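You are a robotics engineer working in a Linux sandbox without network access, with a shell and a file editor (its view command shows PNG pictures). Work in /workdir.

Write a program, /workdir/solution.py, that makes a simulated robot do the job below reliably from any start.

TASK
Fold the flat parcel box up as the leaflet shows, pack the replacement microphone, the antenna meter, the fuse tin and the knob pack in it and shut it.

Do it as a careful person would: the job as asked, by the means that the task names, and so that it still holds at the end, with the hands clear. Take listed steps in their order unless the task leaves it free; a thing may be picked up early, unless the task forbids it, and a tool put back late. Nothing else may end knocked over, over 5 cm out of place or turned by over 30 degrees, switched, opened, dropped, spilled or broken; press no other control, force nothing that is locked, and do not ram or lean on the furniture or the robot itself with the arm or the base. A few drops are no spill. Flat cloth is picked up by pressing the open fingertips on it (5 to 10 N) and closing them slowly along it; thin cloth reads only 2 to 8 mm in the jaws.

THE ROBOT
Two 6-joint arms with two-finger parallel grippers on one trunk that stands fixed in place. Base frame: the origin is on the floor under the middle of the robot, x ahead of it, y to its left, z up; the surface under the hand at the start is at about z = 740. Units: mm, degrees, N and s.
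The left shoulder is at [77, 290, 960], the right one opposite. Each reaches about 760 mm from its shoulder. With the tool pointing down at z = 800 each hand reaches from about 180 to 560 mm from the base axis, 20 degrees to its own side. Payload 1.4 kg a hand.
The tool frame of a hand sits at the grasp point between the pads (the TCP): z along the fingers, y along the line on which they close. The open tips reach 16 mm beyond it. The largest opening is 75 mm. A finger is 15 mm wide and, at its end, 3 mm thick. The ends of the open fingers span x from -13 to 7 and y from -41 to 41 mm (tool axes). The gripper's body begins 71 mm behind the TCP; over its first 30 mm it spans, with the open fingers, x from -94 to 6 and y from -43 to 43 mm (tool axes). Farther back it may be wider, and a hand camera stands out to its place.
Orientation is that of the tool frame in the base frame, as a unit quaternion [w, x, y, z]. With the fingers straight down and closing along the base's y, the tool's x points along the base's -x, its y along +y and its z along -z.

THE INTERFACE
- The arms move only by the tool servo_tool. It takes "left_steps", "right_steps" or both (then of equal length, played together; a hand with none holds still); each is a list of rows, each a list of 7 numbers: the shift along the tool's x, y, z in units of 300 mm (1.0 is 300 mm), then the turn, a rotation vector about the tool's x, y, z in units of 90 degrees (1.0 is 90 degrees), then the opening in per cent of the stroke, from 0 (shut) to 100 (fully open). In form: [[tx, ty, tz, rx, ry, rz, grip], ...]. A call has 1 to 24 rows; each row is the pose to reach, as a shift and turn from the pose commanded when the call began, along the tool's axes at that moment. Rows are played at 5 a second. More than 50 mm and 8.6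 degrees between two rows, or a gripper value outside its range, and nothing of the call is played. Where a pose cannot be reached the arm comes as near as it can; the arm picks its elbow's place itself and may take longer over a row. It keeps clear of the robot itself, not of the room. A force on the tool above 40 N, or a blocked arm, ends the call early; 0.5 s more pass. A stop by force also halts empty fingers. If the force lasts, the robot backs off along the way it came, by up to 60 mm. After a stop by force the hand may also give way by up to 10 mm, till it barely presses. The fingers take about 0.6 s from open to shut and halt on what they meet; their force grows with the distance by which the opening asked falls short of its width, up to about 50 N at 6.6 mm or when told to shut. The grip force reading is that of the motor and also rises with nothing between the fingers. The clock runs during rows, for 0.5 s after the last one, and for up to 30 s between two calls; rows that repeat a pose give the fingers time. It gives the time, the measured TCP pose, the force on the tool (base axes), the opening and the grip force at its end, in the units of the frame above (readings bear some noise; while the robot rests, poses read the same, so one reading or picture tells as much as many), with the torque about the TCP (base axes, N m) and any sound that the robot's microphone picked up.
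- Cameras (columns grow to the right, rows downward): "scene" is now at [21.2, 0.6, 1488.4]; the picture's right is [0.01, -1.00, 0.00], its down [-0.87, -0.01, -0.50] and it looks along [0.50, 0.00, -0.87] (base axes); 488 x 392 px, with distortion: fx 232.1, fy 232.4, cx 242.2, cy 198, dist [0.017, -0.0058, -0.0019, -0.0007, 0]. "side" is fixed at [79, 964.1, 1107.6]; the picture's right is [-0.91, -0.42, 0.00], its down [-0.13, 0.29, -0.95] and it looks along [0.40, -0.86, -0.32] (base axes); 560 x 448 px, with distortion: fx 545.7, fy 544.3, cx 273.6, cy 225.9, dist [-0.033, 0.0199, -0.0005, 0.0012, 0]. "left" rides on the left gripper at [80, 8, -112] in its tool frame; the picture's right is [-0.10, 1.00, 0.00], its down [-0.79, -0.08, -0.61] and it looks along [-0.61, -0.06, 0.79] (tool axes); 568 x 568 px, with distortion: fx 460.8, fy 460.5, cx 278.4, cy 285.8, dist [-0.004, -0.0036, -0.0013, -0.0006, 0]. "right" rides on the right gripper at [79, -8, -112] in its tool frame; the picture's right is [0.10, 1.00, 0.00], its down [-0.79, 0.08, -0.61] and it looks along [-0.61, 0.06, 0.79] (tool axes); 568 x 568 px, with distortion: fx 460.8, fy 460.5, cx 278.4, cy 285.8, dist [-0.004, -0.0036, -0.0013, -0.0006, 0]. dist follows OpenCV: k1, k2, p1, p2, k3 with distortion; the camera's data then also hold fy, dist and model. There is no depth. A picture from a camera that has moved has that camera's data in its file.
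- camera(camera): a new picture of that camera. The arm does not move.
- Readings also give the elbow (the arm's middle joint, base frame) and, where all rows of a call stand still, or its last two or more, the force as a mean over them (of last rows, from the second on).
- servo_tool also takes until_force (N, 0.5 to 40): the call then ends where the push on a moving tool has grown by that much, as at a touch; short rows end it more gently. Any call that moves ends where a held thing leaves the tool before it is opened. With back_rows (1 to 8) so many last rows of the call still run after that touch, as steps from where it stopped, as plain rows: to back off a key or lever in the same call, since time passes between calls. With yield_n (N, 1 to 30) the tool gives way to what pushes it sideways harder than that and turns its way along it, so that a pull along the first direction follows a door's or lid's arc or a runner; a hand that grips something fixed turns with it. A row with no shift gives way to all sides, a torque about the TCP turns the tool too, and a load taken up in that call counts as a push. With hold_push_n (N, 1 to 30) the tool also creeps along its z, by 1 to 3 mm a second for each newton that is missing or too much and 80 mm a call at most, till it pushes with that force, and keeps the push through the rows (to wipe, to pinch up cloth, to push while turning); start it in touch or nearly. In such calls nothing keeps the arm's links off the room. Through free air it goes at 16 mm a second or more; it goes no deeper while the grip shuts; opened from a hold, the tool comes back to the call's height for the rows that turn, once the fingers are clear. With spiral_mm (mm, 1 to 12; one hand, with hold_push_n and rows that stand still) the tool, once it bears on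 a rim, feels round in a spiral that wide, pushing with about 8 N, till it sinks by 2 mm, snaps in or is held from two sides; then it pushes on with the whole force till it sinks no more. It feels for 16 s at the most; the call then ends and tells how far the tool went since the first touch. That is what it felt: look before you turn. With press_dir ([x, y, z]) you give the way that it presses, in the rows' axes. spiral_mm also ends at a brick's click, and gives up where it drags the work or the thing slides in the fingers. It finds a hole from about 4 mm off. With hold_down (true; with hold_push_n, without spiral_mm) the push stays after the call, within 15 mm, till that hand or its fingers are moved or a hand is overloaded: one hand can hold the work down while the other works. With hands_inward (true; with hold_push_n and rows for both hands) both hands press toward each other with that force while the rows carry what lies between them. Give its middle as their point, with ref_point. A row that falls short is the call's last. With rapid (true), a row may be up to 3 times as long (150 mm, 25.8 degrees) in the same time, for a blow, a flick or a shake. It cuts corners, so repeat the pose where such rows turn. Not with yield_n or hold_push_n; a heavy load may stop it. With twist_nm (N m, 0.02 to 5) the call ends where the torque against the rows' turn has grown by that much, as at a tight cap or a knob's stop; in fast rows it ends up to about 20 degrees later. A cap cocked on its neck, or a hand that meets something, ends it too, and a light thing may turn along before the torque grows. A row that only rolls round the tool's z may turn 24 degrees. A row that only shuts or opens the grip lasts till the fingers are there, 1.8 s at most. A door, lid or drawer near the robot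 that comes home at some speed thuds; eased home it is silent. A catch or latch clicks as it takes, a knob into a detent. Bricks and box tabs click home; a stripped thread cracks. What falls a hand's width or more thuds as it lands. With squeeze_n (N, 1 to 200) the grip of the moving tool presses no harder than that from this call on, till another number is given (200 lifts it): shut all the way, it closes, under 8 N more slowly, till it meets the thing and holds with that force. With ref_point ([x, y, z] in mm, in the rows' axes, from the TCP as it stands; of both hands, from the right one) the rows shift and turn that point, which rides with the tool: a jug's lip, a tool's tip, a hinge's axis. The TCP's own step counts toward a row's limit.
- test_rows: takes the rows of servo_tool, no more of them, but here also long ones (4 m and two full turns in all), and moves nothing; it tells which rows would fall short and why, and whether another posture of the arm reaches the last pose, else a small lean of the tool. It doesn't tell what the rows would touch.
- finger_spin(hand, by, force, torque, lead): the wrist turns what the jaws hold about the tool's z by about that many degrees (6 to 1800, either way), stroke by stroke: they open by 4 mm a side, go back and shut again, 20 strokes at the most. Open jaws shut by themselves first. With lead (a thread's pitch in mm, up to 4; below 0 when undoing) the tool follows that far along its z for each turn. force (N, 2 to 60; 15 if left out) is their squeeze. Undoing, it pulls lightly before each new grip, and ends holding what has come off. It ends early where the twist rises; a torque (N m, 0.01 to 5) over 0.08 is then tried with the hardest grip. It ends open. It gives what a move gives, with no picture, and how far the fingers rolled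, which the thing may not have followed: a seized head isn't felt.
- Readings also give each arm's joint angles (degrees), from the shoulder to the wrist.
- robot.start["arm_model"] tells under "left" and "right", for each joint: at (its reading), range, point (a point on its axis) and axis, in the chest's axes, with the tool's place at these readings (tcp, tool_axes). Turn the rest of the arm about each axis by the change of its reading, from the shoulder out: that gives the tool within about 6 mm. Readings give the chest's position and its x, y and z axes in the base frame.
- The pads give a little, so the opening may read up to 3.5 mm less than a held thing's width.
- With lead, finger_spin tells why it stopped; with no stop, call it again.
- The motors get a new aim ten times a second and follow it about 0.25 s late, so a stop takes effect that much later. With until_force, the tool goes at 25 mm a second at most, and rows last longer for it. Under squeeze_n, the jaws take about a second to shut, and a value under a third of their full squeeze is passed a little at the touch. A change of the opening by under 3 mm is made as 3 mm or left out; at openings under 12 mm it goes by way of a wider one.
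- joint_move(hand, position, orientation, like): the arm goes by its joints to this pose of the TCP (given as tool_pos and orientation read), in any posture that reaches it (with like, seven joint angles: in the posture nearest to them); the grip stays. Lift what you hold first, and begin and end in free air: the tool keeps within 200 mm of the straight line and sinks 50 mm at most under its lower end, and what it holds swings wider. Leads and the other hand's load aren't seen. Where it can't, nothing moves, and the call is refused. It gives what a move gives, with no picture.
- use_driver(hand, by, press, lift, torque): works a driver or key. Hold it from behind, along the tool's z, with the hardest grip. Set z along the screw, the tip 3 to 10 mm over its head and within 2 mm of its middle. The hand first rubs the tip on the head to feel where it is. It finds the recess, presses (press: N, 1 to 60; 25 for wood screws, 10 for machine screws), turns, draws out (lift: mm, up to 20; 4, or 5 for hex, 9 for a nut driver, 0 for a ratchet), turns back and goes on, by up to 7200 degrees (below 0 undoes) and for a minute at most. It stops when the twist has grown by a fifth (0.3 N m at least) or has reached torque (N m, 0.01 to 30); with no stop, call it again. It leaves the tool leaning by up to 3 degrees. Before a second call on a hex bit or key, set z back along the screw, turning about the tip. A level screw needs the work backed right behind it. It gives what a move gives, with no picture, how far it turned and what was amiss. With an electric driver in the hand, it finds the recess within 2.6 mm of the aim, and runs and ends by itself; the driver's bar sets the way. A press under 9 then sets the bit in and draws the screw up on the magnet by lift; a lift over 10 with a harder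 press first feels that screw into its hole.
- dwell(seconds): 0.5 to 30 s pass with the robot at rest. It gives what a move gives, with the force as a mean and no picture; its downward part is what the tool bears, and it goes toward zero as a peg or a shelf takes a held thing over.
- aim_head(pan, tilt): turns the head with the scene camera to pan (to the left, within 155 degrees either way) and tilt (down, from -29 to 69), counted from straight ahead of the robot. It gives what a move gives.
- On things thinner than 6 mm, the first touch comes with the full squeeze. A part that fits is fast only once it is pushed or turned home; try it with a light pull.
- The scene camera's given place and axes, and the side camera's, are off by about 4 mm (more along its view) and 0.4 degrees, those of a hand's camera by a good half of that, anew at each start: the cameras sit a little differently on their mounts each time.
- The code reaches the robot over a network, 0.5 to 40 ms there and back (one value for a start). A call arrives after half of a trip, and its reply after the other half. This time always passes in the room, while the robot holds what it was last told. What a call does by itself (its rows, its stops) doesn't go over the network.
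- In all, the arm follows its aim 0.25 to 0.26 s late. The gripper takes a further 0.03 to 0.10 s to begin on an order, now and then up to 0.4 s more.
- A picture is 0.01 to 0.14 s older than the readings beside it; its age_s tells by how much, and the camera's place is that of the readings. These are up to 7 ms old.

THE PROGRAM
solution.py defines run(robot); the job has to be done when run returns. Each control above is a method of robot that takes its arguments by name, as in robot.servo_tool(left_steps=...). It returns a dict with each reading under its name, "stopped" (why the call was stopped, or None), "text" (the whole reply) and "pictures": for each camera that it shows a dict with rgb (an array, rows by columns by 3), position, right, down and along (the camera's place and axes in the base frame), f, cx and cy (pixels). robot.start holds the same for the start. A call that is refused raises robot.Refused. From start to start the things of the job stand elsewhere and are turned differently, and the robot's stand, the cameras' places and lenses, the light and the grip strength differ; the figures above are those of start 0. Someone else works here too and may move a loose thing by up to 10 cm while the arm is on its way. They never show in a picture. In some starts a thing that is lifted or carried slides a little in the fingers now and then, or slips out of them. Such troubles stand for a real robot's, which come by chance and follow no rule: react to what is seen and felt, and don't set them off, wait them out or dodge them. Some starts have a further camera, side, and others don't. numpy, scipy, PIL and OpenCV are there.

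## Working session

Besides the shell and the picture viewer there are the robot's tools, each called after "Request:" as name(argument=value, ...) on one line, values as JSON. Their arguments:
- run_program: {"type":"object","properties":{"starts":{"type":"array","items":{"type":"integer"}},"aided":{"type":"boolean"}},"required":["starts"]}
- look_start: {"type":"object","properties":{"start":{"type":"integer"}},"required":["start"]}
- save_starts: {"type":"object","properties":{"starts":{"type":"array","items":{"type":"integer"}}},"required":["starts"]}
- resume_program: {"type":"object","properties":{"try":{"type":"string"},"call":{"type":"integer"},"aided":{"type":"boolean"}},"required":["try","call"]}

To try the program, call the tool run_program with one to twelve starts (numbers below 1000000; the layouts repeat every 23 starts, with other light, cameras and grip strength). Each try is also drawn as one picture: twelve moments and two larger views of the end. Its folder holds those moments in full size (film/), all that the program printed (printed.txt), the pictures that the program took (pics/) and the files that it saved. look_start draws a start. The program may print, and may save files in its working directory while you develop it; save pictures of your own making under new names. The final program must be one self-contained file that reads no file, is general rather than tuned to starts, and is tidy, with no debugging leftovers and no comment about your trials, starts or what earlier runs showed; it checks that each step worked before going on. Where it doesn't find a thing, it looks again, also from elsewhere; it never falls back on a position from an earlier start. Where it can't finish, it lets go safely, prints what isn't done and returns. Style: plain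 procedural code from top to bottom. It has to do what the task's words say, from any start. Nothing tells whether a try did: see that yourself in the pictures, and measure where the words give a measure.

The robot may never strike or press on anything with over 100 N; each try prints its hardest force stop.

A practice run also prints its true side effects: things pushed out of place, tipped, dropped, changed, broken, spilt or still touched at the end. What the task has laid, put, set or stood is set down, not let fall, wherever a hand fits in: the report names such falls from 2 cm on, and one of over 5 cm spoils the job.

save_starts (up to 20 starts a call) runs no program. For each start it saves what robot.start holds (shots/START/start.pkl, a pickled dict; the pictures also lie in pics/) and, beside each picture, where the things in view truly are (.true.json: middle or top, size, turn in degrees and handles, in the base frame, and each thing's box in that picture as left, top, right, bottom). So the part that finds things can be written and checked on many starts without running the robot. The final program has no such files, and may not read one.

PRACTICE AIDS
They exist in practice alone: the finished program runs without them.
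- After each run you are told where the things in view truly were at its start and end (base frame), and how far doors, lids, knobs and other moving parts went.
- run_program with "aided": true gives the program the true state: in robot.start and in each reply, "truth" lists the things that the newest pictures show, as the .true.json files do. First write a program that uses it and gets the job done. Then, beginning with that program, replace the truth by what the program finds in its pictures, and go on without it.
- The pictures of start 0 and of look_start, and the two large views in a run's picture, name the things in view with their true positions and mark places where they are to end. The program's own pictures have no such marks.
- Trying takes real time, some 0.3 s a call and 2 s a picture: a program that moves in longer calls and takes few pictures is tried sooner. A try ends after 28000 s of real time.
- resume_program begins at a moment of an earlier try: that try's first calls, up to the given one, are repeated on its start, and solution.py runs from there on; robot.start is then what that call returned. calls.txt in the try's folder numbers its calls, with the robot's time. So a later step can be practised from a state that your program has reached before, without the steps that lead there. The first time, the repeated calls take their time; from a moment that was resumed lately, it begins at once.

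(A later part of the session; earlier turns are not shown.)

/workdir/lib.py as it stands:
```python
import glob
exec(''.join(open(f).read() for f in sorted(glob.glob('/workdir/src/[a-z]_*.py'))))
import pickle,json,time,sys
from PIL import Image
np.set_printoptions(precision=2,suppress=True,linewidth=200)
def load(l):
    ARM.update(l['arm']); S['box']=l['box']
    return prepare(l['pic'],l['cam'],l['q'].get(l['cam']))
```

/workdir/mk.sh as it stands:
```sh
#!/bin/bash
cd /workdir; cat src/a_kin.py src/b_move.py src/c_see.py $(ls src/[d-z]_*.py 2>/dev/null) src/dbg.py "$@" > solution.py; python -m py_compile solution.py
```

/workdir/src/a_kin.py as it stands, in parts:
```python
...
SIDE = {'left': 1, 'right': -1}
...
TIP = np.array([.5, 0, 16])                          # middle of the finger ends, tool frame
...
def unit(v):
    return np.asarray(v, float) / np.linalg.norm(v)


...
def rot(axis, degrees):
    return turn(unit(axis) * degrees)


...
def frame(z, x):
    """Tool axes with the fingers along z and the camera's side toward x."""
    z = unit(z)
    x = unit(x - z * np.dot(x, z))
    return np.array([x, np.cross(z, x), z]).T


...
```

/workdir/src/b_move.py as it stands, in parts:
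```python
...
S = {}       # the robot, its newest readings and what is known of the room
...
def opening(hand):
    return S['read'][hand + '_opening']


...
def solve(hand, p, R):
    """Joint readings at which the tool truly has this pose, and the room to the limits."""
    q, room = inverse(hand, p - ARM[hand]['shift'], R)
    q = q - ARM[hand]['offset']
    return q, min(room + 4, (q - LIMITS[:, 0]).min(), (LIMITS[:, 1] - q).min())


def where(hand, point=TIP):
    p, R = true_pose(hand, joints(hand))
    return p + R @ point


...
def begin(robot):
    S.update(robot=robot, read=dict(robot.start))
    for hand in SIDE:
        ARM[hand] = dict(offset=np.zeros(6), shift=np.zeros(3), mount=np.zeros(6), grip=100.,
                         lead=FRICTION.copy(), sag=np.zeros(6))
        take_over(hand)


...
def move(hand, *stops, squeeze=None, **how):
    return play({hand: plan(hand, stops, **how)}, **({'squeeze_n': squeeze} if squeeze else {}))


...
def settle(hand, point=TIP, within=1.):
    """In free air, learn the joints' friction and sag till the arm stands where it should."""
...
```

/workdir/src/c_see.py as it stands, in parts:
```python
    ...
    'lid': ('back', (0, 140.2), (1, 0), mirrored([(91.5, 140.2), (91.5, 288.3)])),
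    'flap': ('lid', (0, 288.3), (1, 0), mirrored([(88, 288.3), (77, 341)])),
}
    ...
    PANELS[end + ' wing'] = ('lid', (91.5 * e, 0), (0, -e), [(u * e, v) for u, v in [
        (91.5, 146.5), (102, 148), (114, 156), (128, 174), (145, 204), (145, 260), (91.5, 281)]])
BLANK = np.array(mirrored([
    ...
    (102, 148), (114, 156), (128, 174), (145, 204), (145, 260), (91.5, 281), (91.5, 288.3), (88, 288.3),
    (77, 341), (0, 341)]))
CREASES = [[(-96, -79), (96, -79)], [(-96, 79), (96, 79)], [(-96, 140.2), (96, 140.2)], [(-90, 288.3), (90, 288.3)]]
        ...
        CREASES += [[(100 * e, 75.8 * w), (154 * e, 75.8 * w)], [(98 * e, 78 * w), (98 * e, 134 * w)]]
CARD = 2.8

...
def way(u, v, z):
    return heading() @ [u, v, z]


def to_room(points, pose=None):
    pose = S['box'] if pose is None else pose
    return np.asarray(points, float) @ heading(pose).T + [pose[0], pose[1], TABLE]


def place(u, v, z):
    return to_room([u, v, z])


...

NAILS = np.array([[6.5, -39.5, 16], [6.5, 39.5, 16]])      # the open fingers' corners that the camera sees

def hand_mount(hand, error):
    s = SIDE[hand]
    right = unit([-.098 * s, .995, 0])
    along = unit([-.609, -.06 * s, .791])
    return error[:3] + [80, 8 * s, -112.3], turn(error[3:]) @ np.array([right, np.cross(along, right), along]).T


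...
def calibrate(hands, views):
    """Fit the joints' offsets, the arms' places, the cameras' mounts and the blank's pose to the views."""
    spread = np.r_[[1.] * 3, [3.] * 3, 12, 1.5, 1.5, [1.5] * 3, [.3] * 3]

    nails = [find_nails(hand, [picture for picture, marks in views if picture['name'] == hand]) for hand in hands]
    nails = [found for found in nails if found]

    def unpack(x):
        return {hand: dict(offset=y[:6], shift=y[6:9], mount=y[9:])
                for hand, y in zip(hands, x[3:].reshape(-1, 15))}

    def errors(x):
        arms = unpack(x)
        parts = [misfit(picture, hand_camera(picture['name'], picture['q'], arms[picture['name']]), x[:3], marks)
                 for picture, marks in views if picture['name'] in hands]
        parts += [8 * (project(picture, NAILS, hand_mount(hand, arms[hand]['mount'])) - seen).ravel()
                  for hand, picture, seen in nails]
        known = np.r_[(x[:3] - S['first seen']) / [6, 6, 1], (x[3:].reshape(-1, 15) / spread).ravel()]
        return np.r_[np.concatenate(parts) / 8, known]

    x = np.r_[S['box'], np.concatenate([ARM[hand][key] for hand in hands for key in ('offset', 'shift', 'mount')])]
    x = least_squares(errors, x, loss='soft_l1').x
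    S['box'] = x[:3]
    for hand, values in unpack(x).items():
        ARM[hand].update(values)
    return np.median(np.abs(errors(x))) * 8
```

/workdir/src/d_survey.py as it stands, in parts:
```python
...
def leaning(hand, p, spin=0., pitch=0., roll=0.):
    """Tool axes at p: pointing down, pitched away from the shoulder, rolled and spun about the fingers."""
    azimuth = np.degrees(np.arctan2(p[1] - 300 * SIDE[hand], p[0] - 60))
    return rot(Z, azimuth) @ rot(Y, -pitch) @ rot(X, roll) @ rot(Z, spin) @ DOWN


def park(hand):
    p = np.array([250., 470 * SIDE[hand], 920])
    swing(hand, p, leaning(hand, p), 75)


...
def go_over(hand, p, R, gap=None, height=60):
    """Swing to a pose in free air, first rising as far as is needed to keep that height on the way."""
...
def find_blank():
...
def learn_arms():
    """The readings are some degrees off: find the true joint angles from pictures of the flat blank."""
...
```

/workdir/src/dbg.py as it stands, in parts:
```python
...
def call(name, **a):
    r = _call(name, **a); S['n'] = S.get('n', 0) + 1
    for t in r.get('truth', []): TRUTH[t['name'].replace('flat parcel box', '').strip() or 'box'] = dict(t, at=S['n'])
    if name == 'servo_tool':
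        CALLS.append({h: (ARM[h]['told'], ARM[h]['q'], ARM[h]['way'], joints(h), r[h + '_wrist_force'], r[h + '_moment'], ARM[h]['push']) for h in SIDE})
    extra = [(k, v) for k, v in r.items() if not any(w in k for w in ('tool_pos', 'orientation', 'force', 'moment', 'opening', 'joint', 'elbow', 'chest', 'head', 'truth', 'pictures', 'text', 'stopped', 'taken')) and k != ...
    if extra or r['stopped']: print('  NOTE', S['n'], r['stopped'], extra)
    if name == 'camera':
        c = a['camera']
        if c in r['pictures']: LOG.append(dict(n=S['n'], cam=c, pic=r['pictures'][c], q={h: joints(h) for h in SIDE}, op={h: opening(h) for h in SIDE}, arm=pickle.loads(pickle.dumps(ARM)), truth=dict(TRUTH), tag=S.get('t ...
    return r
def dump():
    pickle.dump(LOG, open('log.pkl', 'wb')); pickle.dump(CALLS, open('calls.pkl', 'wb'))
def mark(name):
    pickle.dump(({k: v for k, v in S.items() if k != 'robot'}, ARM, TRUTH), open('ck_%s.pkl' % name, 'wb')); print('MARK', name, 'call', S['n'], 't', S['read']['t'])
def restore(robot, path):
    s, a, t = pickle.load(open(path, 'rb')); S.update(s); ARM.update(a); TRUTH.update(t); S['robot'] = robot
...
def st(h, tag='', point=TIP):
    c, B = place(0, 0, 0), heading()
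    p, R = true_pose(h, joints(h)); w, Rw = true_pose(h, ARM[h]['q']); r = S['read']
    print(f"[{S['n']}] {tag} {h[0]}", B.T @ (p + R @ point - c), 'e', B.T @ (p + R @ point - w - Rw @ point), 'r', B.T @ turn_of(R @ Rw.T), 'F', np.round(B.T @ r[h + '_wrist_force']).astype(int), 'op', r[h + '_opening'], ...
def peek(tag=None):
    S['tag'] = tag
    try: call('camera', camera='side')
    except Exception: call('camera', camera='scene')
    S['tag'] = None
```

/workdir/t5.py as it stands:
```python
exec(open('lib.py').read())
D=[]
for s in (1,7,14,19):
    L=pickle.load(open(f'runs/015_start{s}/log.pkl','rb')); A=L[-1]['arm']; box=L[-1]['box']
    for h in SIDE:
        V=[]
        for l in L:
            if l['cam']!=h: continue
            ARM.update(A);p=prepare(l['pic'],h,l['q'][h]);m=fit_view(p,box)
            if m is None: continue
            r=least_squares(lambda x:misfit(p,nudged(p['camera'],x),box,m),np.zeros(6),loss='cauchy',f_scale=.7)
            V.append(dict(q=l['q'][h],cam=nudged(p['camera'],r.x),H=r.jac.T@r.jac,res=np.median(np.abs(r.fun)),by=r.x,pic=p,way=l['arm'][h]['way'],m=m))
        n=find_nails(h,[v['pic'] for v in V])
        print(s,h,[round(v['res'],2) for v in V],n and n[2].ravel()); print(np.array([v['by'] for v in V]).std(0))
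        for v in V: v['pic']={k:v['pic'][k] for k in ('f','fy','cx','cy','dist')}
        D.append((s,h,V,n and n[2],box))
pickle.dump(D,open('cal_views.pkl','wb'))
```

```bash
cd /workdir && sed -i 's/-204\.7/-205.5/g; s/-207\.7/-208.5/g; s/135\.3/135.6/g; s/(88, 288.3)/(87, 288.3)/g; s/(77, 341)/(76, 341.3)/g; s/(0, 341)/(0, 341.3)/; s/(145, 260)/(145, 261)/g; s/(91.5, 281)/(91.5, 282)/g; s/98 \* e/98.3 * e/g; s/^CARD = 2.8/CARD = 2.7/' src/c_see.py && python t5.py > /dev/null && python t6.py | cut -c1-230
```

```text
plain 579 [1.04 0.99 1.23 0.26 0.29 0.2 ] grav [0. 0. 0. 0. 0. 0.] back [0. 0. 0. 0. 0. 0.] mount [0. 0. 0. 0. 0. 0.] nail [0. 0. 0.] gb [0. 0. 0. 0. 0. 0.]
nail+mount 495 [0.95 0.77 1.22 0.24 0.28 0.2 ] grav [0. 0. 0. 0. 0. 0.] back [0. 0. 0. 0. 0. 0.] mount [-0.22  0.08  0.17 -0.06 -0.26  0.05] nail [-0.53 -0.39 -1.49] gb [-0.  0. -0.  0.  0.  0.]
+links 384 [0.71 0.78 1.08 0.28 0.26 0.19] grav [0. 0. 0. 0. 0. 0.] back [0. 0. 0. 0. 0. 0.] mount [-0.31  0.1  -0.67 -0.07 -0.24  0.04] nail [-1.33 -0.04 -2.11] gb [ 0. -0.  0. -0.  0.  0.]
    1 left [-0.16 -0.62  1.36 -3.78  1.38  0.83 -2.56 -3.26  1.13 -1.97  0.54  0.95 -0.08  0.02 -0.24 -0.24 -0.26]
    1 right [-0.03  1.27  0.62 -4.29 -0.19 -4.99 -1.79  5.97 12.59 -0.28  1.24 -0.58 -0.04  0.08 -0.31 -0.59 -0.08]
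    7 left [ -0.42  -0.14   0.71  -4.14  -0.44   3.82 -12.59  -1.78   0.12   0.61  -1.48  -2.63  -0.18  -0.1   -0.17  -0.1   -0.41]
    7 right [ 0.06 -0.01  1.15  1.44  1.79  0.15 11.58  3.02  2.86  1.92 -1.09 -2.79 -0.29 -0.18 -0.39 -0.36 -0.06]
    14 left [-0.28 -0.53 -0.17 -3.02 -1.93 -0.85 -7.74 -0.54 -5.2  -0.81 -0.32 -0.7  -0.13  0.21  0.09 -0.11 -0.34]
    14 right [-0.75  0.08 -0.25 -0.33 -0.84  0.21 -3.17  0.62 -7.03 -2.15 -0.98 -0.95 -0.1  -0.04 -0.1   0.14 -0.32]
    19 left [-0.01  0.63  2.29 -1.53  0.03  1.26 11.98 -2.21  5.97  2.2   0.25 -2.8  -0.14 -0.01 -0.3  -0.16 -0.67]
    19 right [ 0.39  0.02 -0.18  1.5   0.53  1.19  8.32 -0.14 -6.26 -2.3  -1.1   3.47 -0.08 -0.03  0.18  0.   -0.36]
+grav 423 [0.89 0.7  1.21 0.24 0.3  0.2 ] grav [ 0.    0.01  0.17 -0.14  0.66 -0.  ] back [ 0. -0. -0.  0. -0.  0.] mount [-0.15  0.11  0.17 -0.05 -0.29  0.02] nail [-0.89 -0.16 -0.77] gb [-0.  0.  0. -0.  0.  0.]
+back 356 [0.86 0.69 1.11 0.23 0.29 0.19] grav [ 0.    0.03  0.2  -0.06  0.65 -0.  ] back [-0.01 -0.06 -0.01  0.06 -0.01  0.11] mount [-0.18  0.1   0.13 -0.05 -0.27  0.02] nail [-0.82 -0.21 -0.98] gb [-0.  0. -0. -0. -0. -0.]
    1 left [-0.16 -1.47  1.22 -3.82  1.4   0.83 -2.75 -3.04  1.36 -1.9   0.66  1.84 -0.04  0.05 -0.17 -0.    0.  ]
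    1 right [-0.08 -0.71  0.07 -2.95 -0.17 -5.12 -3.35  5.49  1.19 -0.31  1.07  0.22 -0.11  0.17 -0.24 -0.    0.  ]
    7 left [ -0.2   -0.68   1.1   -5.02  -0.39   3.98 -12.68  -0.29   6.06   0.73  -1.59  -1.61  -0.22  -0.12  -0.16  -0.     0.  ]
    7 right [ 0.   -0.92  0.59  1.93  1.76  0.08 11.51  3.63 -0.47  2.39 -1.03 -2.03 -0.28 -0.26 -0.33  0.    0.  ]
    14 left [-0.31 -1.21 -0.01 -3.57 -1.96 -0.98 -8.41 -0.76 -1.41 -0.81 -0.48  0.19 -0.19  0.25  0.07 -0.    0.  ]
    14 right [-0.76 -0.37 -0.68 -0.83 -0.77  0.21 -4.64 -0.9  -1.67 -2.22 -1.18 -0.02 -0.18  0.04 -0.11  0.   -0.  ]
    19 left [ 0.08  0.39  3.29 -3.23 -0.09  1.35 11.65 -0.47 16.4   2.64 -0.04 -1.77 -0.25 -0.15 -0.28  0.    0.  ]
    19 right [ 0.54 -0.14 -0.4   0.82  0.53  1.41  7.7  -2.17 -0.04 -2.14 -1.2   4.37 -0.12 -0.04  0.14  0.    0.  ]
+gb 350 [0.87 0.69 1.11 0.23 0.29 0.19] grav [ 0.    0.05  0.17  0.01  0.39 -0.  ] back [-0.01 -0.07 -0.01  0.06 -0.01  0.11] mount [-0.19  0.1   0.15 -0.05 -0.27  0.03] nail [-0.77 -0.24 -1.04] gb [ 0.   -0.64  0.54  0.    0.07  
```

```bash
cd /workdir && python - <<'E'
c=open('src/c_see.py').read()
c=c.replace("[[6.5, -39.5, 16], [6.5, 39.5, 16]]","[[5.9, -39.2, 15], [5.9, 39.2, 15]]")
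c=c.replace("along = unit([-.609, -.06 * s, .791])\n","along = unit([-.6126, -.06 * s, .7882])\n")
c=c.replace("12, 1.5, 1.5, [1.5] * 3, [.3] * 3]","12, 2.5, 8, [1.5] * 3, [.25] * 3]")
open('src/c_see.py','w').write(c)
E
cat >> src/dbg.py <<'E'
def true_box():
    P = {'left side': (-96.5, 0), 'right side': (96.5, 0), 'front wall': (0, -79), 'back wall': (0, 79)}
    n = TRUTH['box']['at']
    A = [(0, 0)] + [P[k] for k in P if k in TRUTH and TRUTH[k]['at'] == n]; B = [TRUTH['box']['centre'][:2]] + [TRUTH[k]['pivot'][:2] for k in P if k in TRUTH and TRUTH[k]['at'] == n]
    A = np.array(A, float); B = np.array(B, float)
    return least_squares(lambda x: np.r_[(A @ rot(Z, x[2])[:2, :2].T + x[:2] - B).ravel(), x[2] - TRUTH['box']['yaw']], np.r_[B[0], TRUTH['box']['yaw']]).x
def oracle(first=False):
    peek(); t = true_box()
    if first: S['tie'] = (S['box'].copy(), t)
    a, b = S['tie']
    S['box'] = np.r_[a[:2] + rot(Z, a[2] - b[2])[:2, :2] @ (t - b)[:2], t[2] + a[2] - b[2]]
def tang(k): return TRUTH[k]['now']
E
cat > src/e_fold.py <<'E'

# ---------------------------------------------------------------- folding

def drag_blank(goal):
    """Press both open fingertips on the base and slide the blank toward a pose."""
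    hand = 'left'
    R = rot(Z, (S['box'][2] - goal[2]) / 2) @ leaning(hand, place(-20, 20, 0))
    go_over(hand, place(-20, 20, 45), R, 75)
    move(hand, (place(-20, 20, 12), R))
    move(hand, (place(-20, 20, 2), R), step=4)
    move(hand, (None, None), force=(0, 0, -4))
    end = to_room([-20, 20, 2], goal)
    pull = unit(end - place(-20, 20, 2)) * 2
    R = rot(Z, goal[2] - S['box'][2]) @ R
    move(hand, (end, R), step=8, angle=2.5, force=pull - 4 * Z, rest=2)
    move(hand, (where(hand) + 50 * Z, R), step=15)

E
cat > dev/x3.py <<'E'
def run(robot):
    begin(robot); S['n'] = 0
    for h in SIDE: park(h)
    find_blank(); learn_arms(); oracle(True)
    for i in range(2):
        drag_blank([385, 200, 0]); st('left'); oracle(); print(S['box'])
    mark('drag')
    h = 'left'; n = way(-1, 0, 0); t = way(0, 1, 0); O = place(-96.5, 20, 0)
    R0 = frame(-Z, t); sg = np.sign(R0[:, 1] @ n); ax = np.cross(n, Z)
    Rw = lambda a: rot(ax, a) @ R0
    inner = lambda g: TIP - sg * Y * g / 2
    A = O - 7 * n
    go_over(h, A + 37.5 * n + 50 * Z, Rw(-2), 75); move(h, (A + 12 * Z, Rw(-2)), point=inner(75)); settle(h); st(h, 'hover', inner(75))
    move(h, (A + 2 * Z, Rw(-2.3)), point=inner(75), step=4); move(h, (None, None), force=(0, 0, -15), rest=1); st(h, 'press', inner(75))
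    move(h, (A + 2 * Z, Rw(-2.3)), point=inner(69), gap=0, squeeze=10, force=(0, 0, -15), rest=5); st(h, 'sq', inner(opening(h)))
    g = opening(h)
    for a in (3, 9, 15, 21, 27, 33, 39, 45):
        move(h, (A + 2 * Z, Rw(a)), point=inner(g), angle=1.5, force=(0, 0, -15)); st(h, a, inner(opening(h)))
        if opening(h) < 50: break
    peek()
    move(h, (where(h, inner(opening(h))) + 4 * Z, None), point=inner(opening(h)))
    move(h, (A + 8 * Z, Rw(a / 2)), point=inner(75), gap=75, rest=2); st(h, 'open', inner(75))
    mark('p1'); dump()
E
./mk.sh dev/x3.py
```

```text
(no output)
```

Request:
run_program(starts=[7], aided=true)

```text
start 7: the program crashed; ended at 142 s after 103 calls; force stops 1, the hardest at 40 N; side effects: pz box left side is still touched; picture: runs/016_start7/film.png
truly, at the start (base frame, mm): flat parcel box middle [440.0, 136.0, 741.0], turned 7.0 degrees; replacement microphone middle [419.0, -250.0, 752.0], turned -96.0 degrees; flat parcel box inside top [440.0, 138.0, 743.0], turned 7.0 degrees; antenna meter middle [541.0, -155.0, 751.0], turned 112.0 degrees; fuse tin middle [448.0, -146.0, 749.0], turned 87.0 degrees; knob pack middle [325.0, -83.0, 750.0], turned -172.0 degrees; flat parcel box left side middle [314.0, 121.0, 741.0], turned to 0.0 degrees (shut 90.0, open 0.0); flat parcel box left front ear middle [326.0, 17.0, 741.0], turned to -0.0 degrees (shut 90.0, open 0.0); flat parcel box left back ear middle [302.0, 226.0, 741.0], turned to 0.0 degrees (shut 90.0, open 0.0); flat parcel box inner wall middle [461.0, -40.0, 741.0], turned to -0.0 degrees (shut 90.0, open 0.0); flat parcel box front wall middle [453.0, 27.0, 741.0], turned to -0.0 degrees (shut 90.0, open 0.0); flat parcel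 box back wall middle [427.0, 245.0, 741.0], turned to -0.0 degrees (shut 90.0, open 0.0); flat parcel box wall top middle [457.0, -7.0, 741.0], turned to -0.0 degrees (shut 90.0, open 0.0); flat parcel box left lid wing middle [300.0, 339.0, 741.0], turned to 0.0 degrees (shut 90.0, open 0.0); flat parcel box right side middle [566.0, 151.0, 741.0], turned to -0.0 degrees (shut 90.0, open 0.0); flat parcel box lid middle [415.0, 349.0, 741.0], turned to 0.0 degrees (shut 90.0, open 0.0)
truly, at the end (base frame, mm): flat parcel box middle [427.0, 161.0, 741.0], turned 6.0 degrees; replacement microphone middle [419.0, -250.0, 752.0], turned -96.0 degrees; flat parcel box inside top [427.0, 162.0, 743.0], turned 6.0 degrees; antenna meter middle [541.0, -155.0, 751.0], turned 112.0 degrees; fuse tin middle [448.0, -146.0, 749.0], turned 87.0 degrees; knob pack middle [325.0, -83.0, 750.0], turned -172.0 degrees; flat parcel box left side middle [308.0, 148.0, 761.0], turned to 40.7 degrees (shut 90.0, open 0.0); flat parcel box left back ear middle [297.0, 253.0, 761.0], turned to 0.2 degrees (shut 90.0, open 0.0); flat parcel box left front ear middle [319.0, 43.0, 761.0], turned to 0.2 degrees (shut 90.0, open 0.0); flat parcel box back wall middle [415.0, 270.0, 742.0], turned to 0.1 degrees (shut 90.0, open 0.0); flat parcel box front wall middle [439.0, 52.0, 742.0], turned to 0.2 degrees (shut 90.0, open 0.0); flat parcel box wall top middle [442.0, 18.0, 742.0], turned to 0.1 degrees (shut 90.0, open 0.0); flat parcel box left lid wing middle [289.0, 365.0, 742.0], turned to 0.1 degrees (shut 90.0, open 0.0); flat parcel box inner wall middle [446.0, -15.0, 742.0], turned to 0.1 degrees (shut 90.0, open 0.0); flat parcel box lid middle [404.0, 374.0, 742.0],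 turned to -0.1 degrees (shut 90.0, open 0.0); flat parcel box right side middle [553.0, 174.0, 742.0], turned to 0.2 degrees (shut 90.0, open 0.0)
truly, parts that move: flat parcel box left side turns from 90 (shut) to 0 (open) degrees: 0 at the start, 0 to 40.7 on the way, 40.7 at the end; flat parcel box left front ear turns from 90 (shut) to 0 (open) degrees: -0 at the start, -0 to 0.2 on the way, 0.2 at the end; flat parcel box left back ear turns from 90 (shut) to 0 (open) degrees: 0 at the start, 0 to 0.2 on the way, 0.2 at the end; flat parcel box inner wall turns from 90 (shut) to 0 (open) degrees: -0 at the start, -0 to 0.1 on the way, 0.1 at the end; flat parcel box front wall turns from 90 (shut) to 0 (open) degrees: -0 at the start, -0 to 0.2 on the way, 0.2 at the end; flat parcel box back wall turns from 90 (shut) to 0 (open) degrees: -0 at the start, -0 to 0.1 on the way, 0.1 at the end; flat parcel box wall top turns from 90 (shut) to 0 (open) degrees: -0 at the start, -0 to 0.1 on the way, 0.1 at the end; flat parcel box left lid wing turns from 90 (shut) to 0 (open) degrees: 0 at the start, 0 to 0.1 on the way, 0.1 at the end
  0.5  0.2] F [ 3  0 22] op 74.5 0.0  box [426, 161, 742] 6 0
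  NOTE 96 stopped in row 6 (left hand): the force on the tool passed its limit at 40 N (the readings are from after the stop); the commanded pose is now the measured one [('stops so far', '1, the hardest at 40 N')]
[96] sq l [-96.2  19.6   4. ] e [-0.  0.  0.] r [0. 0. 0.] F [-1  0  5] op 64.0 6.1  box [425, 160, 741] 6 0
  NOTE 97 None [('stops so far', '1, the hardest at 40 N')]
[97] 3 l [-101.3   19.6    3.5] e [-9.2 -0.4  1.3] r [0.2 1.5 0.4] F [-5  1 20] op 58.8 9.5 LS=5 box [426, 161, 741] 6 0
  NOTE 98 None [('stops so far', '1, the hardest at 40 N')]
[98] 9 l [-100.6   18.8    3.6] e [-8.5 -1.2  1.2] r [0.2 1.1 0.3] F [-5  0 19] op 58.8 8.9 LS=11 box [426, 161, 741] 6 0
  NOTE 99 None [('stops so far', '1, the hardest at 40 N')]
[99] 15 l [-101.    18.6    3.6] e [-8.8 -1.4  0.9] r [0.1 1.2 0.3] F [-5  0 18] op 58.4 7.9 LS=17 box [426, 161, 741] 6 0
  NOTE 100 None [('stops so far', '1, the hardest at 40 N')]
[100] 21 l [-99.9  18.3   3.8] e [-7.8 -1.7  0.8] r [-0.1  1.   0.4] F [-4 -1 17] op 58.4 7.3 LS=23 box [426, 161, 741] 6 0
  NOTE 101 None [('stops so far', '1, the hardest at 40 N')]
[101] 27 l [-101.3   18.     4.5] e [-8.3 -2.   0.7] r [-0.2  1.2  0.4] F [-4  0 18] op 56.0 9.7 LS=29 box [427, 161, 741] 6 0
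  NOTE 102 None [('stops so far', '1, the hardest at 40 N')]
[102] 33 l [-100.8   17.4    4.6] e [-7.9 -2.6  0.4] r [-0.1  1.3  0.5] F [-5  0 16] op 56.0 9.6 LS=35 box [427, 161, 741] 6 0
  NOTE 103 None [('stops so far', '1, the hardest at 40 N')]
[103] 39 l [-99.8  17.3   4.8] e [-7.2 -2.7  0.2] r [-0.2  0.9  0.6] F [-5  0 16] op 56.0 9.2 LS=40 box [427, 161, 741] 6 0
Traceback (most recent call last):
  File "solution.py", line 693, in run
    move(h, (A + 2 * Z, Rw(a)), point=inner(g), angle=1.5, force=(0, 0, -15)); st(h, a, inner(opening(h)))
    ~~~~^^^^^^^^^^^^^^^^^^^^^^^^^^^^^^^^^^^^^^^^^^^^^^^^^^^^^^^^^^^^^^^^^^^^^
  File "solution.py", line 215, in move
    return play({hand: plan(hand, stops, **how)}, **({'squeeze_n': squeeze} if squeeze else {}))
                       ~~~~^^^^^^^^^^^^^^^^^^^^
  File "solution.py", line 174, in plan
    raise GiveUp('a pose is out of the %s arm\'s reach' % hand)
<run_path>.GiveUp: a pose is out of the left arm's reach
```

```bash
cd /workdir && head -14 runs/016_start7/printed.txt | cut -c1-260; sed -i "s/'stopped', 'taken'))/'stopped', 'taken', 'so far'))/" src/dbg.py
```

```text
left 7 0.7094923612584695
right 7 0.6238013128370685
[78]  l [-45.4  75.8  48.1] e [ 1.9 -3.3 -5. ] r [-1.   0.2 -0.5] F [ 1  0 -2] op 74.9 0.1  box [432, 151, 742] 6 0
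[429.9 148.9   6.8]
[85]  l [-40.3  59.6  48.4] e [ 1.1 -3.6 -4.7] r [-1.1 -0.  -0.3] F [ 0  1 -2] op 74.9 0.1  box [426, 161, 742] 6 0
[424.  158.2   6.5]
MARK drag call 86 t 119.1
[93] hover l [-90.9  20.9  11.7] e [-1.4  0.9 -0.3] r [0.1 0.2 0.3] F [-1  3  1] op 74.9 0.0  box [426, 161, 742] 6 0
[95] press l [-91.   19.4   5. ] e [-1.5 -0.6  3. ] r [-0.2  0.5  0.2] F [ 3  0 22] op 74.5 0.0  box [426, 161, 742] 6 0
  NOTE 96 stopped in row 6 (left hand): the force on the tool passed its limit at 40 N (the readings are from after the stop); the commanded pose is now the measured one [('stops so far', '1, the hardest at 40 N')]
[96] sq l [-96.2  19.6   4. ] e [-0.  0.  0.] r [0. 0. 0.] F [-1  0  5] op 64.0 6.1  box [425, 160, 741] 6 0
  NOTE 97 None [('stops so far', '1, the hardest at 40 N')]
[97] 3 l [-101.3   19.6    3.5] e [-9.2 -0.4  1.3] r [0.2 1.5 0.4] F [-5  1 20] op 58.8 9.5 LS=5 box [426, 161, 741] 6 0
  NOTE 98 None [('stops so far', '1, the hardest at 40 N')]
```

```bash
cd /workdir && cat > src/e_fold.py <<'E'

# ---------------------------------------------------------------- folding

def reachable(hand, p, R, point=TIP, room=2.):
    return solve(hand, p - R @ point, R)[1] > room


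def pinch_and_roll(hand, crease, out, side, length, now, goal, squeeze=10, press=11):
    """Press one fingertip beside a crease, close the other on the panel's edge and roll the hand inward.
    crease: a point of it; out: the level direction to the panel's edge; side: where the camera goes."""
    upright, axis = frame(-Z, side), np.cross(out, Z)
    inward = -np.sign(upright[:, 1] @ out) * Y / 2
    axes = lambda roll: rot(axis, roll) @ upright
    finger = lambda gap: TIP + inward * gap
    foot = crease - 6 * out
    gap = min(75., 6 + length * np.cos(np.radians(now)) + 8 + now / 4)
    start = -np.degrees(np.arcsin(3 / gap)) if now < 20 else 0
    move(hand, (foot + 10 * Z, axes(start)), point=finger(gap), gap=gap, step=15)
    settle(hand, finger(gap))
    st(hand, 'hover', finger(gap))
    move(hand, (foot + 2 * Z, None), point=finger(gap), step=4)
    move(hand, (None, None), force=(0, 0, -3), point=finger(gap - 20))
    foot[2] = where(hand, finger(gap))[2]
    st(hand, 'touch', finger(gap))
    width = 6 + length * np.cos(np.radians(now))
    hold = dict(force=(0, 0, -press))
    move(hand, (foot, None), point=finger(gap), **hold)
    st(hand, 'press', finger(gap))
    move(hand, (foot, None), point=finger(width), gap=0, squeeze=squeeze, rest=6, **hold)
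    st(hand, 'sq', finger(opening(hand)))
    roll = start
    while True:
        gap = opening(hand)
        inset = (crease - where(hand, finger(gap))) @ out
        angle = roll + np.degrees(np.arccos(np.clip((gap - inset * np.cos(np.radians(roll))) / length, -1, 1)))
        st(hand, 'roll %d est %d' % (roll, angle), finger(gap))
        if gap < 8:
            angle = roll + 90
        more = min(8, goal - tang(S['name']))
        if more < 1.5 or roll > 46 or not reachable(hand, foot, axes(roll + more), finger(gap)):
            break
        roll += more
        move(hand, (foot, axes(roll)), point=finger(gap), angle=2, **hold)
    move(hand, (foot, axes(max(roll - 15, -10))), point=finger(gap), angle=3, **hold)
    st(hand, 'back', finger(opening(hand)))
    gap = opening(hand)
    wide = min(75, gap + 20)
    move(hand, (foot + 5 * Z, None), point=finger(gap))
    move(hand, (foot + 5 * Z - 4 * out, None), point=finger(wide), gap=wide, rest=2)
    st(hand, 'open', finger(wide))

E
cat > dev/x4.py <<'E'
def run(robot):
    begin(robot); restore(robot, '/workdir/runs/016_start7/ck_drag.pkl')
    h = 'left'; S['name'] = 'left side'
    go_over(h, place(-128, 20, 50), frame(-Z, way(0, 1, 0)), 75)
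    for i in range(4):
        now = tang('left side')
        if now > 85: break
        pinch_and_roll(h, place(-96.5, 20, 0), way(-1, 0, 0), way(0, 1, 0), 61, now, 105)
        oracle()
    move(h, (where(h) + 80 * Z, None)); st(h)
    mark('near'); dump()
E
./mk.sh dev/x4.py
```

```text
(no output)
```

Request:
resume_program(try="016_start7", call=86, aided=true)

```text
start 7: the program ran to its end; ended at 200 s after 68 calls; force stops 0; side effects: none; picture: runs/017_start7/film.png
truly, at the start (base frame, mm): flat parcel box middle [440.0, 136.0, 741.0], turned 7.0 degrees; replacement microphone middle [419.0, -250.0, 752.0], turned -96.0 degrees; flat parcel box inside top [440.0, 138.0, 743.0], turned 7.0 degrees; antenna meter middle [541.0, -155.0, 751.0], turned 112.0 degrees; fuse tin middle [448.0, -146.0, 749.0], turned 87.0 degrees; knob pack middle [325.0, -83.0, 750.0], turned -172.0 degrees; flat parcel box left side middle [314.0, 121.0, 741.0], turned to 0.0 degrees (shut 90.0, open 0.0); flat parcel box left front ear middle [326.0, 17.0, 741.0], turned to -0.0 degrees (shut 90.0, open 0.0); flat parcel box left back ear middle [302.0, 226.0, 741.0], turned to 0.0 degrees (shut 90.0, open 0.0); flat parcel box inner wall middle [461.0, -40.0, 741.0], turned to -0.0 degrees (shut 90.0, open 0.0); flat parcel box front wall middle [453.0, 27.0, 741.0], turned to -0.0 degrees (shut 90.0, open 0.0); flat parcel box back wall middle [427.0, 245.0, 741.0], turned to -0.0 degrees (shut 90.0, open 0.0); flat parcel box wall top middle [457.0, -7.0, 741.0], turned to -0.0 degrees (shut 90.0, open 0.0); flat parcel box left lid wing middle [300.0, 339.0, 741.0], turned to 0.0 degrees (shut 90.0, open 0.0); flat parcel box right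 side middle [566.0, 151.0, 741.0], turned to -0.0 degrees (shut 90.0, open 0.0); flat parcel box lid middle [415.0, 349.0, 741.0], turned to 0.0 degrees (shut 90.0, open 0.0)
truly, at the end (base frame, mm): flat parcel box middle [445.0, 166.0, 742.0], turned 6.0 degrees; replacement microphone middle [419.0, -250.0, 752.0], turned -96.0 degrees; flat parcel box inside top [445.0, 168.0, 743.0], turned 6.0 degrees; antenna meter middle [541.0, -155.0, 751.0], turned 112.0 degrees; fuse tin middle [448.0, -146.0, 749.0], turned 87.0 degrees; knob pack middle [325.0, -83.0, 750.0], turned -172.0 degrees; flat parcel box left side middle [323.0, 152.0, 757.0], turned to 30.1 degrees (shut 90.0, open 0.0); flat parcel box left back ear middle [311.0, 257.0, 757.0], turned to 0.1 degrees (shut 90.0, open 0.0); flat parcel box left front ear middle [335.0, 48.0, 757.0], turned to -0.0 degrees (shut 90.0, open 0.0); flat parcel box back wall middle [433.0, 275.0, 742.0], turned to 0.0 degrees (shut 90.0, open 0.0); flat parcel box front wall middle [457.0, 57.0, 742.0], turned to -0.0 degrees (shut 90.0, open 0.0); flat parcel box wall top middle [461.0, 23.0, 741.0], turned to 0.0 degrees (shut 90.0, open 0.0); flat parcel box left lid wing middle [307.0, 370.0, 742.0], turned to 0.2 degrees (shut 90.0, open 0.0); flat parcel box inner wall middle [465.0, -10.0, 742.0], turned to 0.1 degrees (shut 90.0, open 0.0); flat parcel box lid middle [422.0, 379.0, 741.0], turned to 0.0 degrees (shut 90.0, open 0.0); flat parcel box right side middle [572.0, 180.0, 742.0], turned to 0.5 degrees (shut 90.0, open 0.0)
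truly, parts that move: flat parcel box left side turns from 90 (shut) to 0 (open) degrees: 0 at the start, 0 to 62.3 on the way, 30.1 at the end; flat parcel box left front ear turns from 90 (shut) to 0 (open) degrees: -0 at the start, -0 to -0 on the way, -0 at the end; flat parcel box left back ear turns from 90 (shut) to 0 (open) degrees: 0 at the start, 0 to 0.1 on the way, 0.1 at the end; flat parcel box inner wall turns from 90 (shut) to 0 (open) degrees: -0 at the start, -0 to 0.1 on the way, 0.1 at the end; flat parcel box front wall turns from 90 (shut) to 0 (open) degrees: -0 at the start, -0 to 0.2 on the way, -0 at the end; flat parcel box back wall turns from 90 (shut) to 0 (open) degrees: -0 at the start, -0 to 0.1 on the way, 0 at the end; flat parcel box wall top turns from 90 (shut) to 0 (open) degrees: -0 at the start, -0 to 0.1 on the way, 0 at the end; flat parcel box left lid wing turns from 90 (shut) to 0 (open) degrees: 0 at the start, 0 to 0.2 on the way, 0.2 at the end
41] 6 0
[132] roll 13 est 33 l [-99.1  18.    4. ] e [-8.4 -2.  -1.8] r [-0.2  1.3 -0. ] F [-4  0 11] op 54.9 8.6 LS=36 box [430, 161, 741] 6 0
[133] roll 21 est 44 l [-98.2  17.4   4. ] e [-7.6 -2.6 -1.8] r [-0.2  1.3 -0.1] F [-5  1 11] op 54.6 7.3 LS=45 box [430, 161, 741] 6 0
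[134] roll 29 est 55 l [-99.5  16.9   5.5] e [-7.9 -3.1 -0.9] r [-0.4  1.6  0.1] F [-6  1 11] op 52.1 11.2 LS=54 box [430, 161, 741] 6 0
[135] roll 37 est 66 l [-98.1  17.    4.9] e [-7.6 -3.  -0.9] r [-0.3  1.4  0.1] F [-6  1 11] op 52.1 10.7 LS=61 box [430, 161, 741] 6 0
[136] back l [-99.   18.4   5.6] e [-8.5 -1.6 -0.1] r [-0.5  1.8  0.2] F [ 1 -1  9] op 52.1 10.7 LS=47 box [430, 161, 741] 6 0
  NOTE 137 stopped in row 1 (left hand): the held thing left the tool; the commanded pose is now the measured one []
[138] open l [-87.8  21.    8.5] e [-1.3  1.  -2.3] r [0.3 0.2 0.3] F [ 1  1 -2] op 72.4 0.1 LS=28 box [437, 164, 742] 6 0
[141] hover l [-90.3  20.1   9.6] e [ 0.2  0.1 -0.4] r [-0.1 -0.3  0.3] F [ 2 -2 -2] op 72.4 0.0 LS=28 box [437, 164, 742] 6 0
[143] touch l [-91.7  20.    4.3] e [-1.2  0.   2.3] r [ 0.6 -0.6 -0.1] F [0 0 7] op 72.4 0.1 LS=28 box [437, 164, 741] 6 0
[144] press l [-92.7  20.1   3.8] e [-2.2  0.1 -0.5] r [ 0.5 -0.4 -0.1] F [ 0 -1  6] op 72.4 0.0 LS=28 box [437, 164, 741] 6 0
[145] sq l [-95.7  20.6   3.6] e [-3.4  0.6 -0.6] r [ 0.8  0.6 -0.2] F [-4  0 13] op 56.3 7.1 LS=28 box [437, 164, 741] 6 0
[145] roll 0 est 24 l [-95.7  20.6   3.6] e [-3.4  0.6 -0.6] r [ 0.8  0.6 -0.2] F [-4  0 13] op 56.3 7.1 LS=28 box [437, 164, 741] 6 0
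[146] roll 8 est 34 l [-97.7  19.8   3.6] e [-5.7 -0.2 -0.9] r [ 0.4  0.8 -0.1] F [-4  1 12] op 53.2 5.5 LS=37 box [438, 164, 741] 6 0
[147] roll 16 est 45 l [-98.2  19.    3.5] e [-6.8 -1.  -1. ] r [ 0.2  1.2 -0.1] F [-5  0 12] op 51.4 11.1 LS=46 box [438, 164, 741] 6 0
[148] roll 24 est 56 l [-97.5  18.9   3.7] e [-6.7 -1.1 -0.6] r [0.1 1.2 0. ] F [-5  1 12] op 50.8 8.8 LS=54 box [438, 164, 741] 6 0
[149] roll 32 est 64 l [-96.9  18.1   3.8] e [-6.4 -1.9 -0.5] r [0.1 0.8 0. ] F [-5  2 11] op 50.8 7.2 LS=62 box [438, 164, 741] 6 0
[150] back l [-98.9  18.9   4.3] e [-8.2 -1.1 -0.1] r [-0.1  1.5  0.2] F [ 1 -1 10] op 50.4 6.9 LS=48 box [438, 164, 741] 6 0
[152] open l [-86.5  21.9   7.5] e [-0.   1.9 -1.7] r [ 0.4 -0.   0.1] F [ 4 -2 -1] op 70.7 0.0 LS=30 box [445, 166, 742] 6 0
[154]  l [-121.5   16.8   97.7] e [ 6.6 -4.1 -0.1] r [-0.6 -1.6  0.3] F [-1  0 -2] op 70.7 0.0 LS=30 box [445, 166, 742] 6 0
MARK near call 154 t 199.6
```

```bash
cd /workdir && head -38 runs/017_start7/printed.txt | cut -c1-200 | sed 's/ r \[[^]]*\]//'
```

```text
[90] hover l [-91.   19.6   9.8] e [-0.5 -0.4 -0.2] F [1 0 1] op 74.9 0.1  box [426, 161, 742] 6 0
[92] touch l [-92.6  20.2   5.1] e [-2.1  0.2  3.1] F [ 1  2 10] op 74.9 0.0  box [426, 161, 742] 6 0
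[93] press l [-92.9  20.1   5. ] e [-2.4  0.1 -0.1] F [3 0 8] op 74.5 0.0  box [426, 161, 742] 6 0
[94] sq l [-99.   19.8   3.8] e [-5.6 -0.2 -1.2] F [-3  1 14] op 61.2 11.9  box [426, 161, 741] 6 0
[94] roll -2 est -2 l [-99.   19.8   3.8] e [-5.6 -0.2 -1.2] F [-3  1 14] op 61.2 11.9  box [426, 161, 741] 6 0
[95] roll 5 est 5 l [-98.3  19.2   3.7] e [-7.8 -0.8 -1.4] F [-5  1 13] op 61.2 10.5 LS=8 box [426, 161, 741] 6 0
[96] roll 13 est 13 l [-98.6  18.7   3.6] e [-7.9 -1.3 -1.5] F [-5  0 13] op 60.9 8.6 LS=16 box [426, 161, 741] 6 0
[97] roll 21 est 21 l [-98.2  18.8   3.8] e [-7.5 -1.2 -1.4] F [-5  2 12] op 60.5 6.3 LS=24 box [426, 161, 741] 6 0
[98] roll 29 est 71 l [-99.7  17.7   3.7] e [-1.6 -2.3 -5.7] F [-4  2 10] op 43.0 0.0 LS=5 box [427, 161, 741] 6 0
[99] roll 37 est 110 l [-101.3   15.8    4.2] e [ 0.4 -4.2 -9.5] F [-3  1  7] op 14.7 0.1 LS=5 box [425, 160, 741] 6 0
[100] back l [-102.6   16.3    3.7] e [-5.3 -3.7 -4.3] F [ 3 -2  9] op 0.0 10.4 LS=5 box [424, 159, 741] 6 0
[102] open l [-88.9  21.8   5.3] e [-2.4  1.8 -4.8] F [ 3 -2 -1] op 19.9 0.1 LS=5 box [425, 160, 741] 6 0
[109] hover l [-90.5  21.6   8.8] e [ 0.   1.6 -1.2] F [-2  3  0] op 74.9 0.0 LS=5 box [425, 160, 741] 6 0
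[111] touch l [-91.9  22.4   5. ] e [-1.4  2.4  3. ] F [-1  1 10] op 74.5 0.0 LS=5 box [425, 160, 741] 6 0
[112] press l [-92.8  21.1   4.5] e [-2.3  1.1 -0.5] F [3 0 6] op 74.5 0.1 LS=5 box [425, 160, 741] 6 0
[113] sq l [-97.7  20.7   3.8] e [-4.8  0.7 -1.1] F [-4  0 14] op 61.9 9.1 LS=6 box [425, 160, 741] 6 0
[113] roll -2 est -2 l [-97.7  20.7   3.8] e [-4.8  0.7 -1.1] F [-4  0 14] op 61.9 9.1 LS=6 box [425, 160, 741] 6 0
[114] roll 5 est 5 l [-97.8  20.1   3.5] e [-7.3  0.1 -1.5] F [-5  0 13] op 61.9 7.9 LS=14 box [425, 160, 741] 6 0
[115] roll 13 est 15 l [-99.1  19.6   3.9] e [-6.9 -0.4 -1.5] F [-5  1 11] op 58.4 6.5 LS=22 box [426, 160, 741] 6 0
[116] roll 21 est 32 l [-99.7  19.2   4.1] e [-8.6 -0.8 -1.1] F [-6  1 12] op 57.0 13.6 LS=30 box [426, 160, 741] 6 0
[117] roll 29 est 43 l [-99.   18.9   3.9] e [-8.5 -1.1 -1.1] F [-6  1 12] op 57.0 12.8 LS=38 box [426, 160, 741] 6 0
[118] roll 37 est 54 l [-98.3  18.1   4.5] e [-7.8 -1.9 -0.5] F [-6  0 11] op 57.0 13.7 LS=46 box [426, 160, 741] 6 0
[119] back l [-99.5  19.1   4.7] e [-8.9 -0.9 -0.4] F [1 0 9] op 56.7 12.0 LS=32 box [426, 160, 741] 6 0
  NOTE 120 stopped in row 1 (left hand): the held thing left the tool; the commanded pose is now the measured one []
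[121] open l [-85.9  19.    9.2] e [ 0.6 -1.  -0.9] F [-1  1 -2] op 74.9 0.1 LS=19 box [430, 161, 742] 6 0
[126] hover l [-89.8  19.8  10.5] e [ 0.7 -0.2  0.5] F [ 0  0 -2] op 74.9 0.1 LS=19 box [430, 161, 742] 6 0
[128] touch l [-89.7  20.    5.7] e [ 0.8 -0.   3.7] F [ 1 -1 10] op 74.9 0.0 LS=19 box [430, 161, 742] 6 0
[129] press l [-90.1  19.5   5.5] e [ 0.4 -0.5 -0.2] F [2 1 6] op 74.5 0.1 LS=19 box [430, 161, 742] 6 0
[130] sq l [-98.4  19.    3.9] e [-4.8 -1.  -1.7] F [-4  0 12] op 57.4 7.1 LS=20 box [430, 161, 741] 6 0
[130] roll -2 est 11 l [-98.4  19.    3.9] e [-4.8 -1.  -1.7] F [-4  0 12] op 57.4 7.1 LS=20 box [430, 161, 741] 6 0
[131] roll 5 est 23 l [-99.3  18.1   3.8] e [-7.7 -1.9 -2. ] F [-4  0 12] op 55.3 11.2 LS=28 box [430, 161, 741] 6 0
[132] roll 13 est 33 l [-99.1  18.    4. ] e [-8.4 -2.  -1.8] F [-4  0 11] op 54.9 8.6 LS=36 box [430, 161, 741] 6 0
[133] roll 21 est 44 l [-98.2  17.4   4. ] e [-7.6 -2.6 -1.8] F [-5  1 11] op 54.6 7.3 LS=45 box [430, 161, 741] 6 0
[134] roll 29 est 55 l [-99.5  16.9   5.5] e [-7.9 -3.1 -0.9] F [-6  1 11] op 52.1 11.2 LS=54 box [430, 161, 741] 6 0
[135] roll 37 est 66 l [-98.1  17.    4.9] e [-7.6 -3.  -0.9] F [-6  1 11] op 52.1 10.7 LS=61 box [430, 161, 741] 6 0
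[136] back l [-99.   18.4   5.6] e [-8.5 -1.6 -0.1] F [ 1 -1  9] op 52.1 10.7 LS=47 box [430, 161, 741] 6 0
  NOTE 137 stopped in row 1 (left hand): the held thing left the tool; the commanded pose is now the measured one []
[138] open l [-87.8  21.    8.5] e [-1.3  1.  -2.3] F [ 1  1 -2] op 72.4 0.1 LS=28 box [437, 164, 742] 6 0
```

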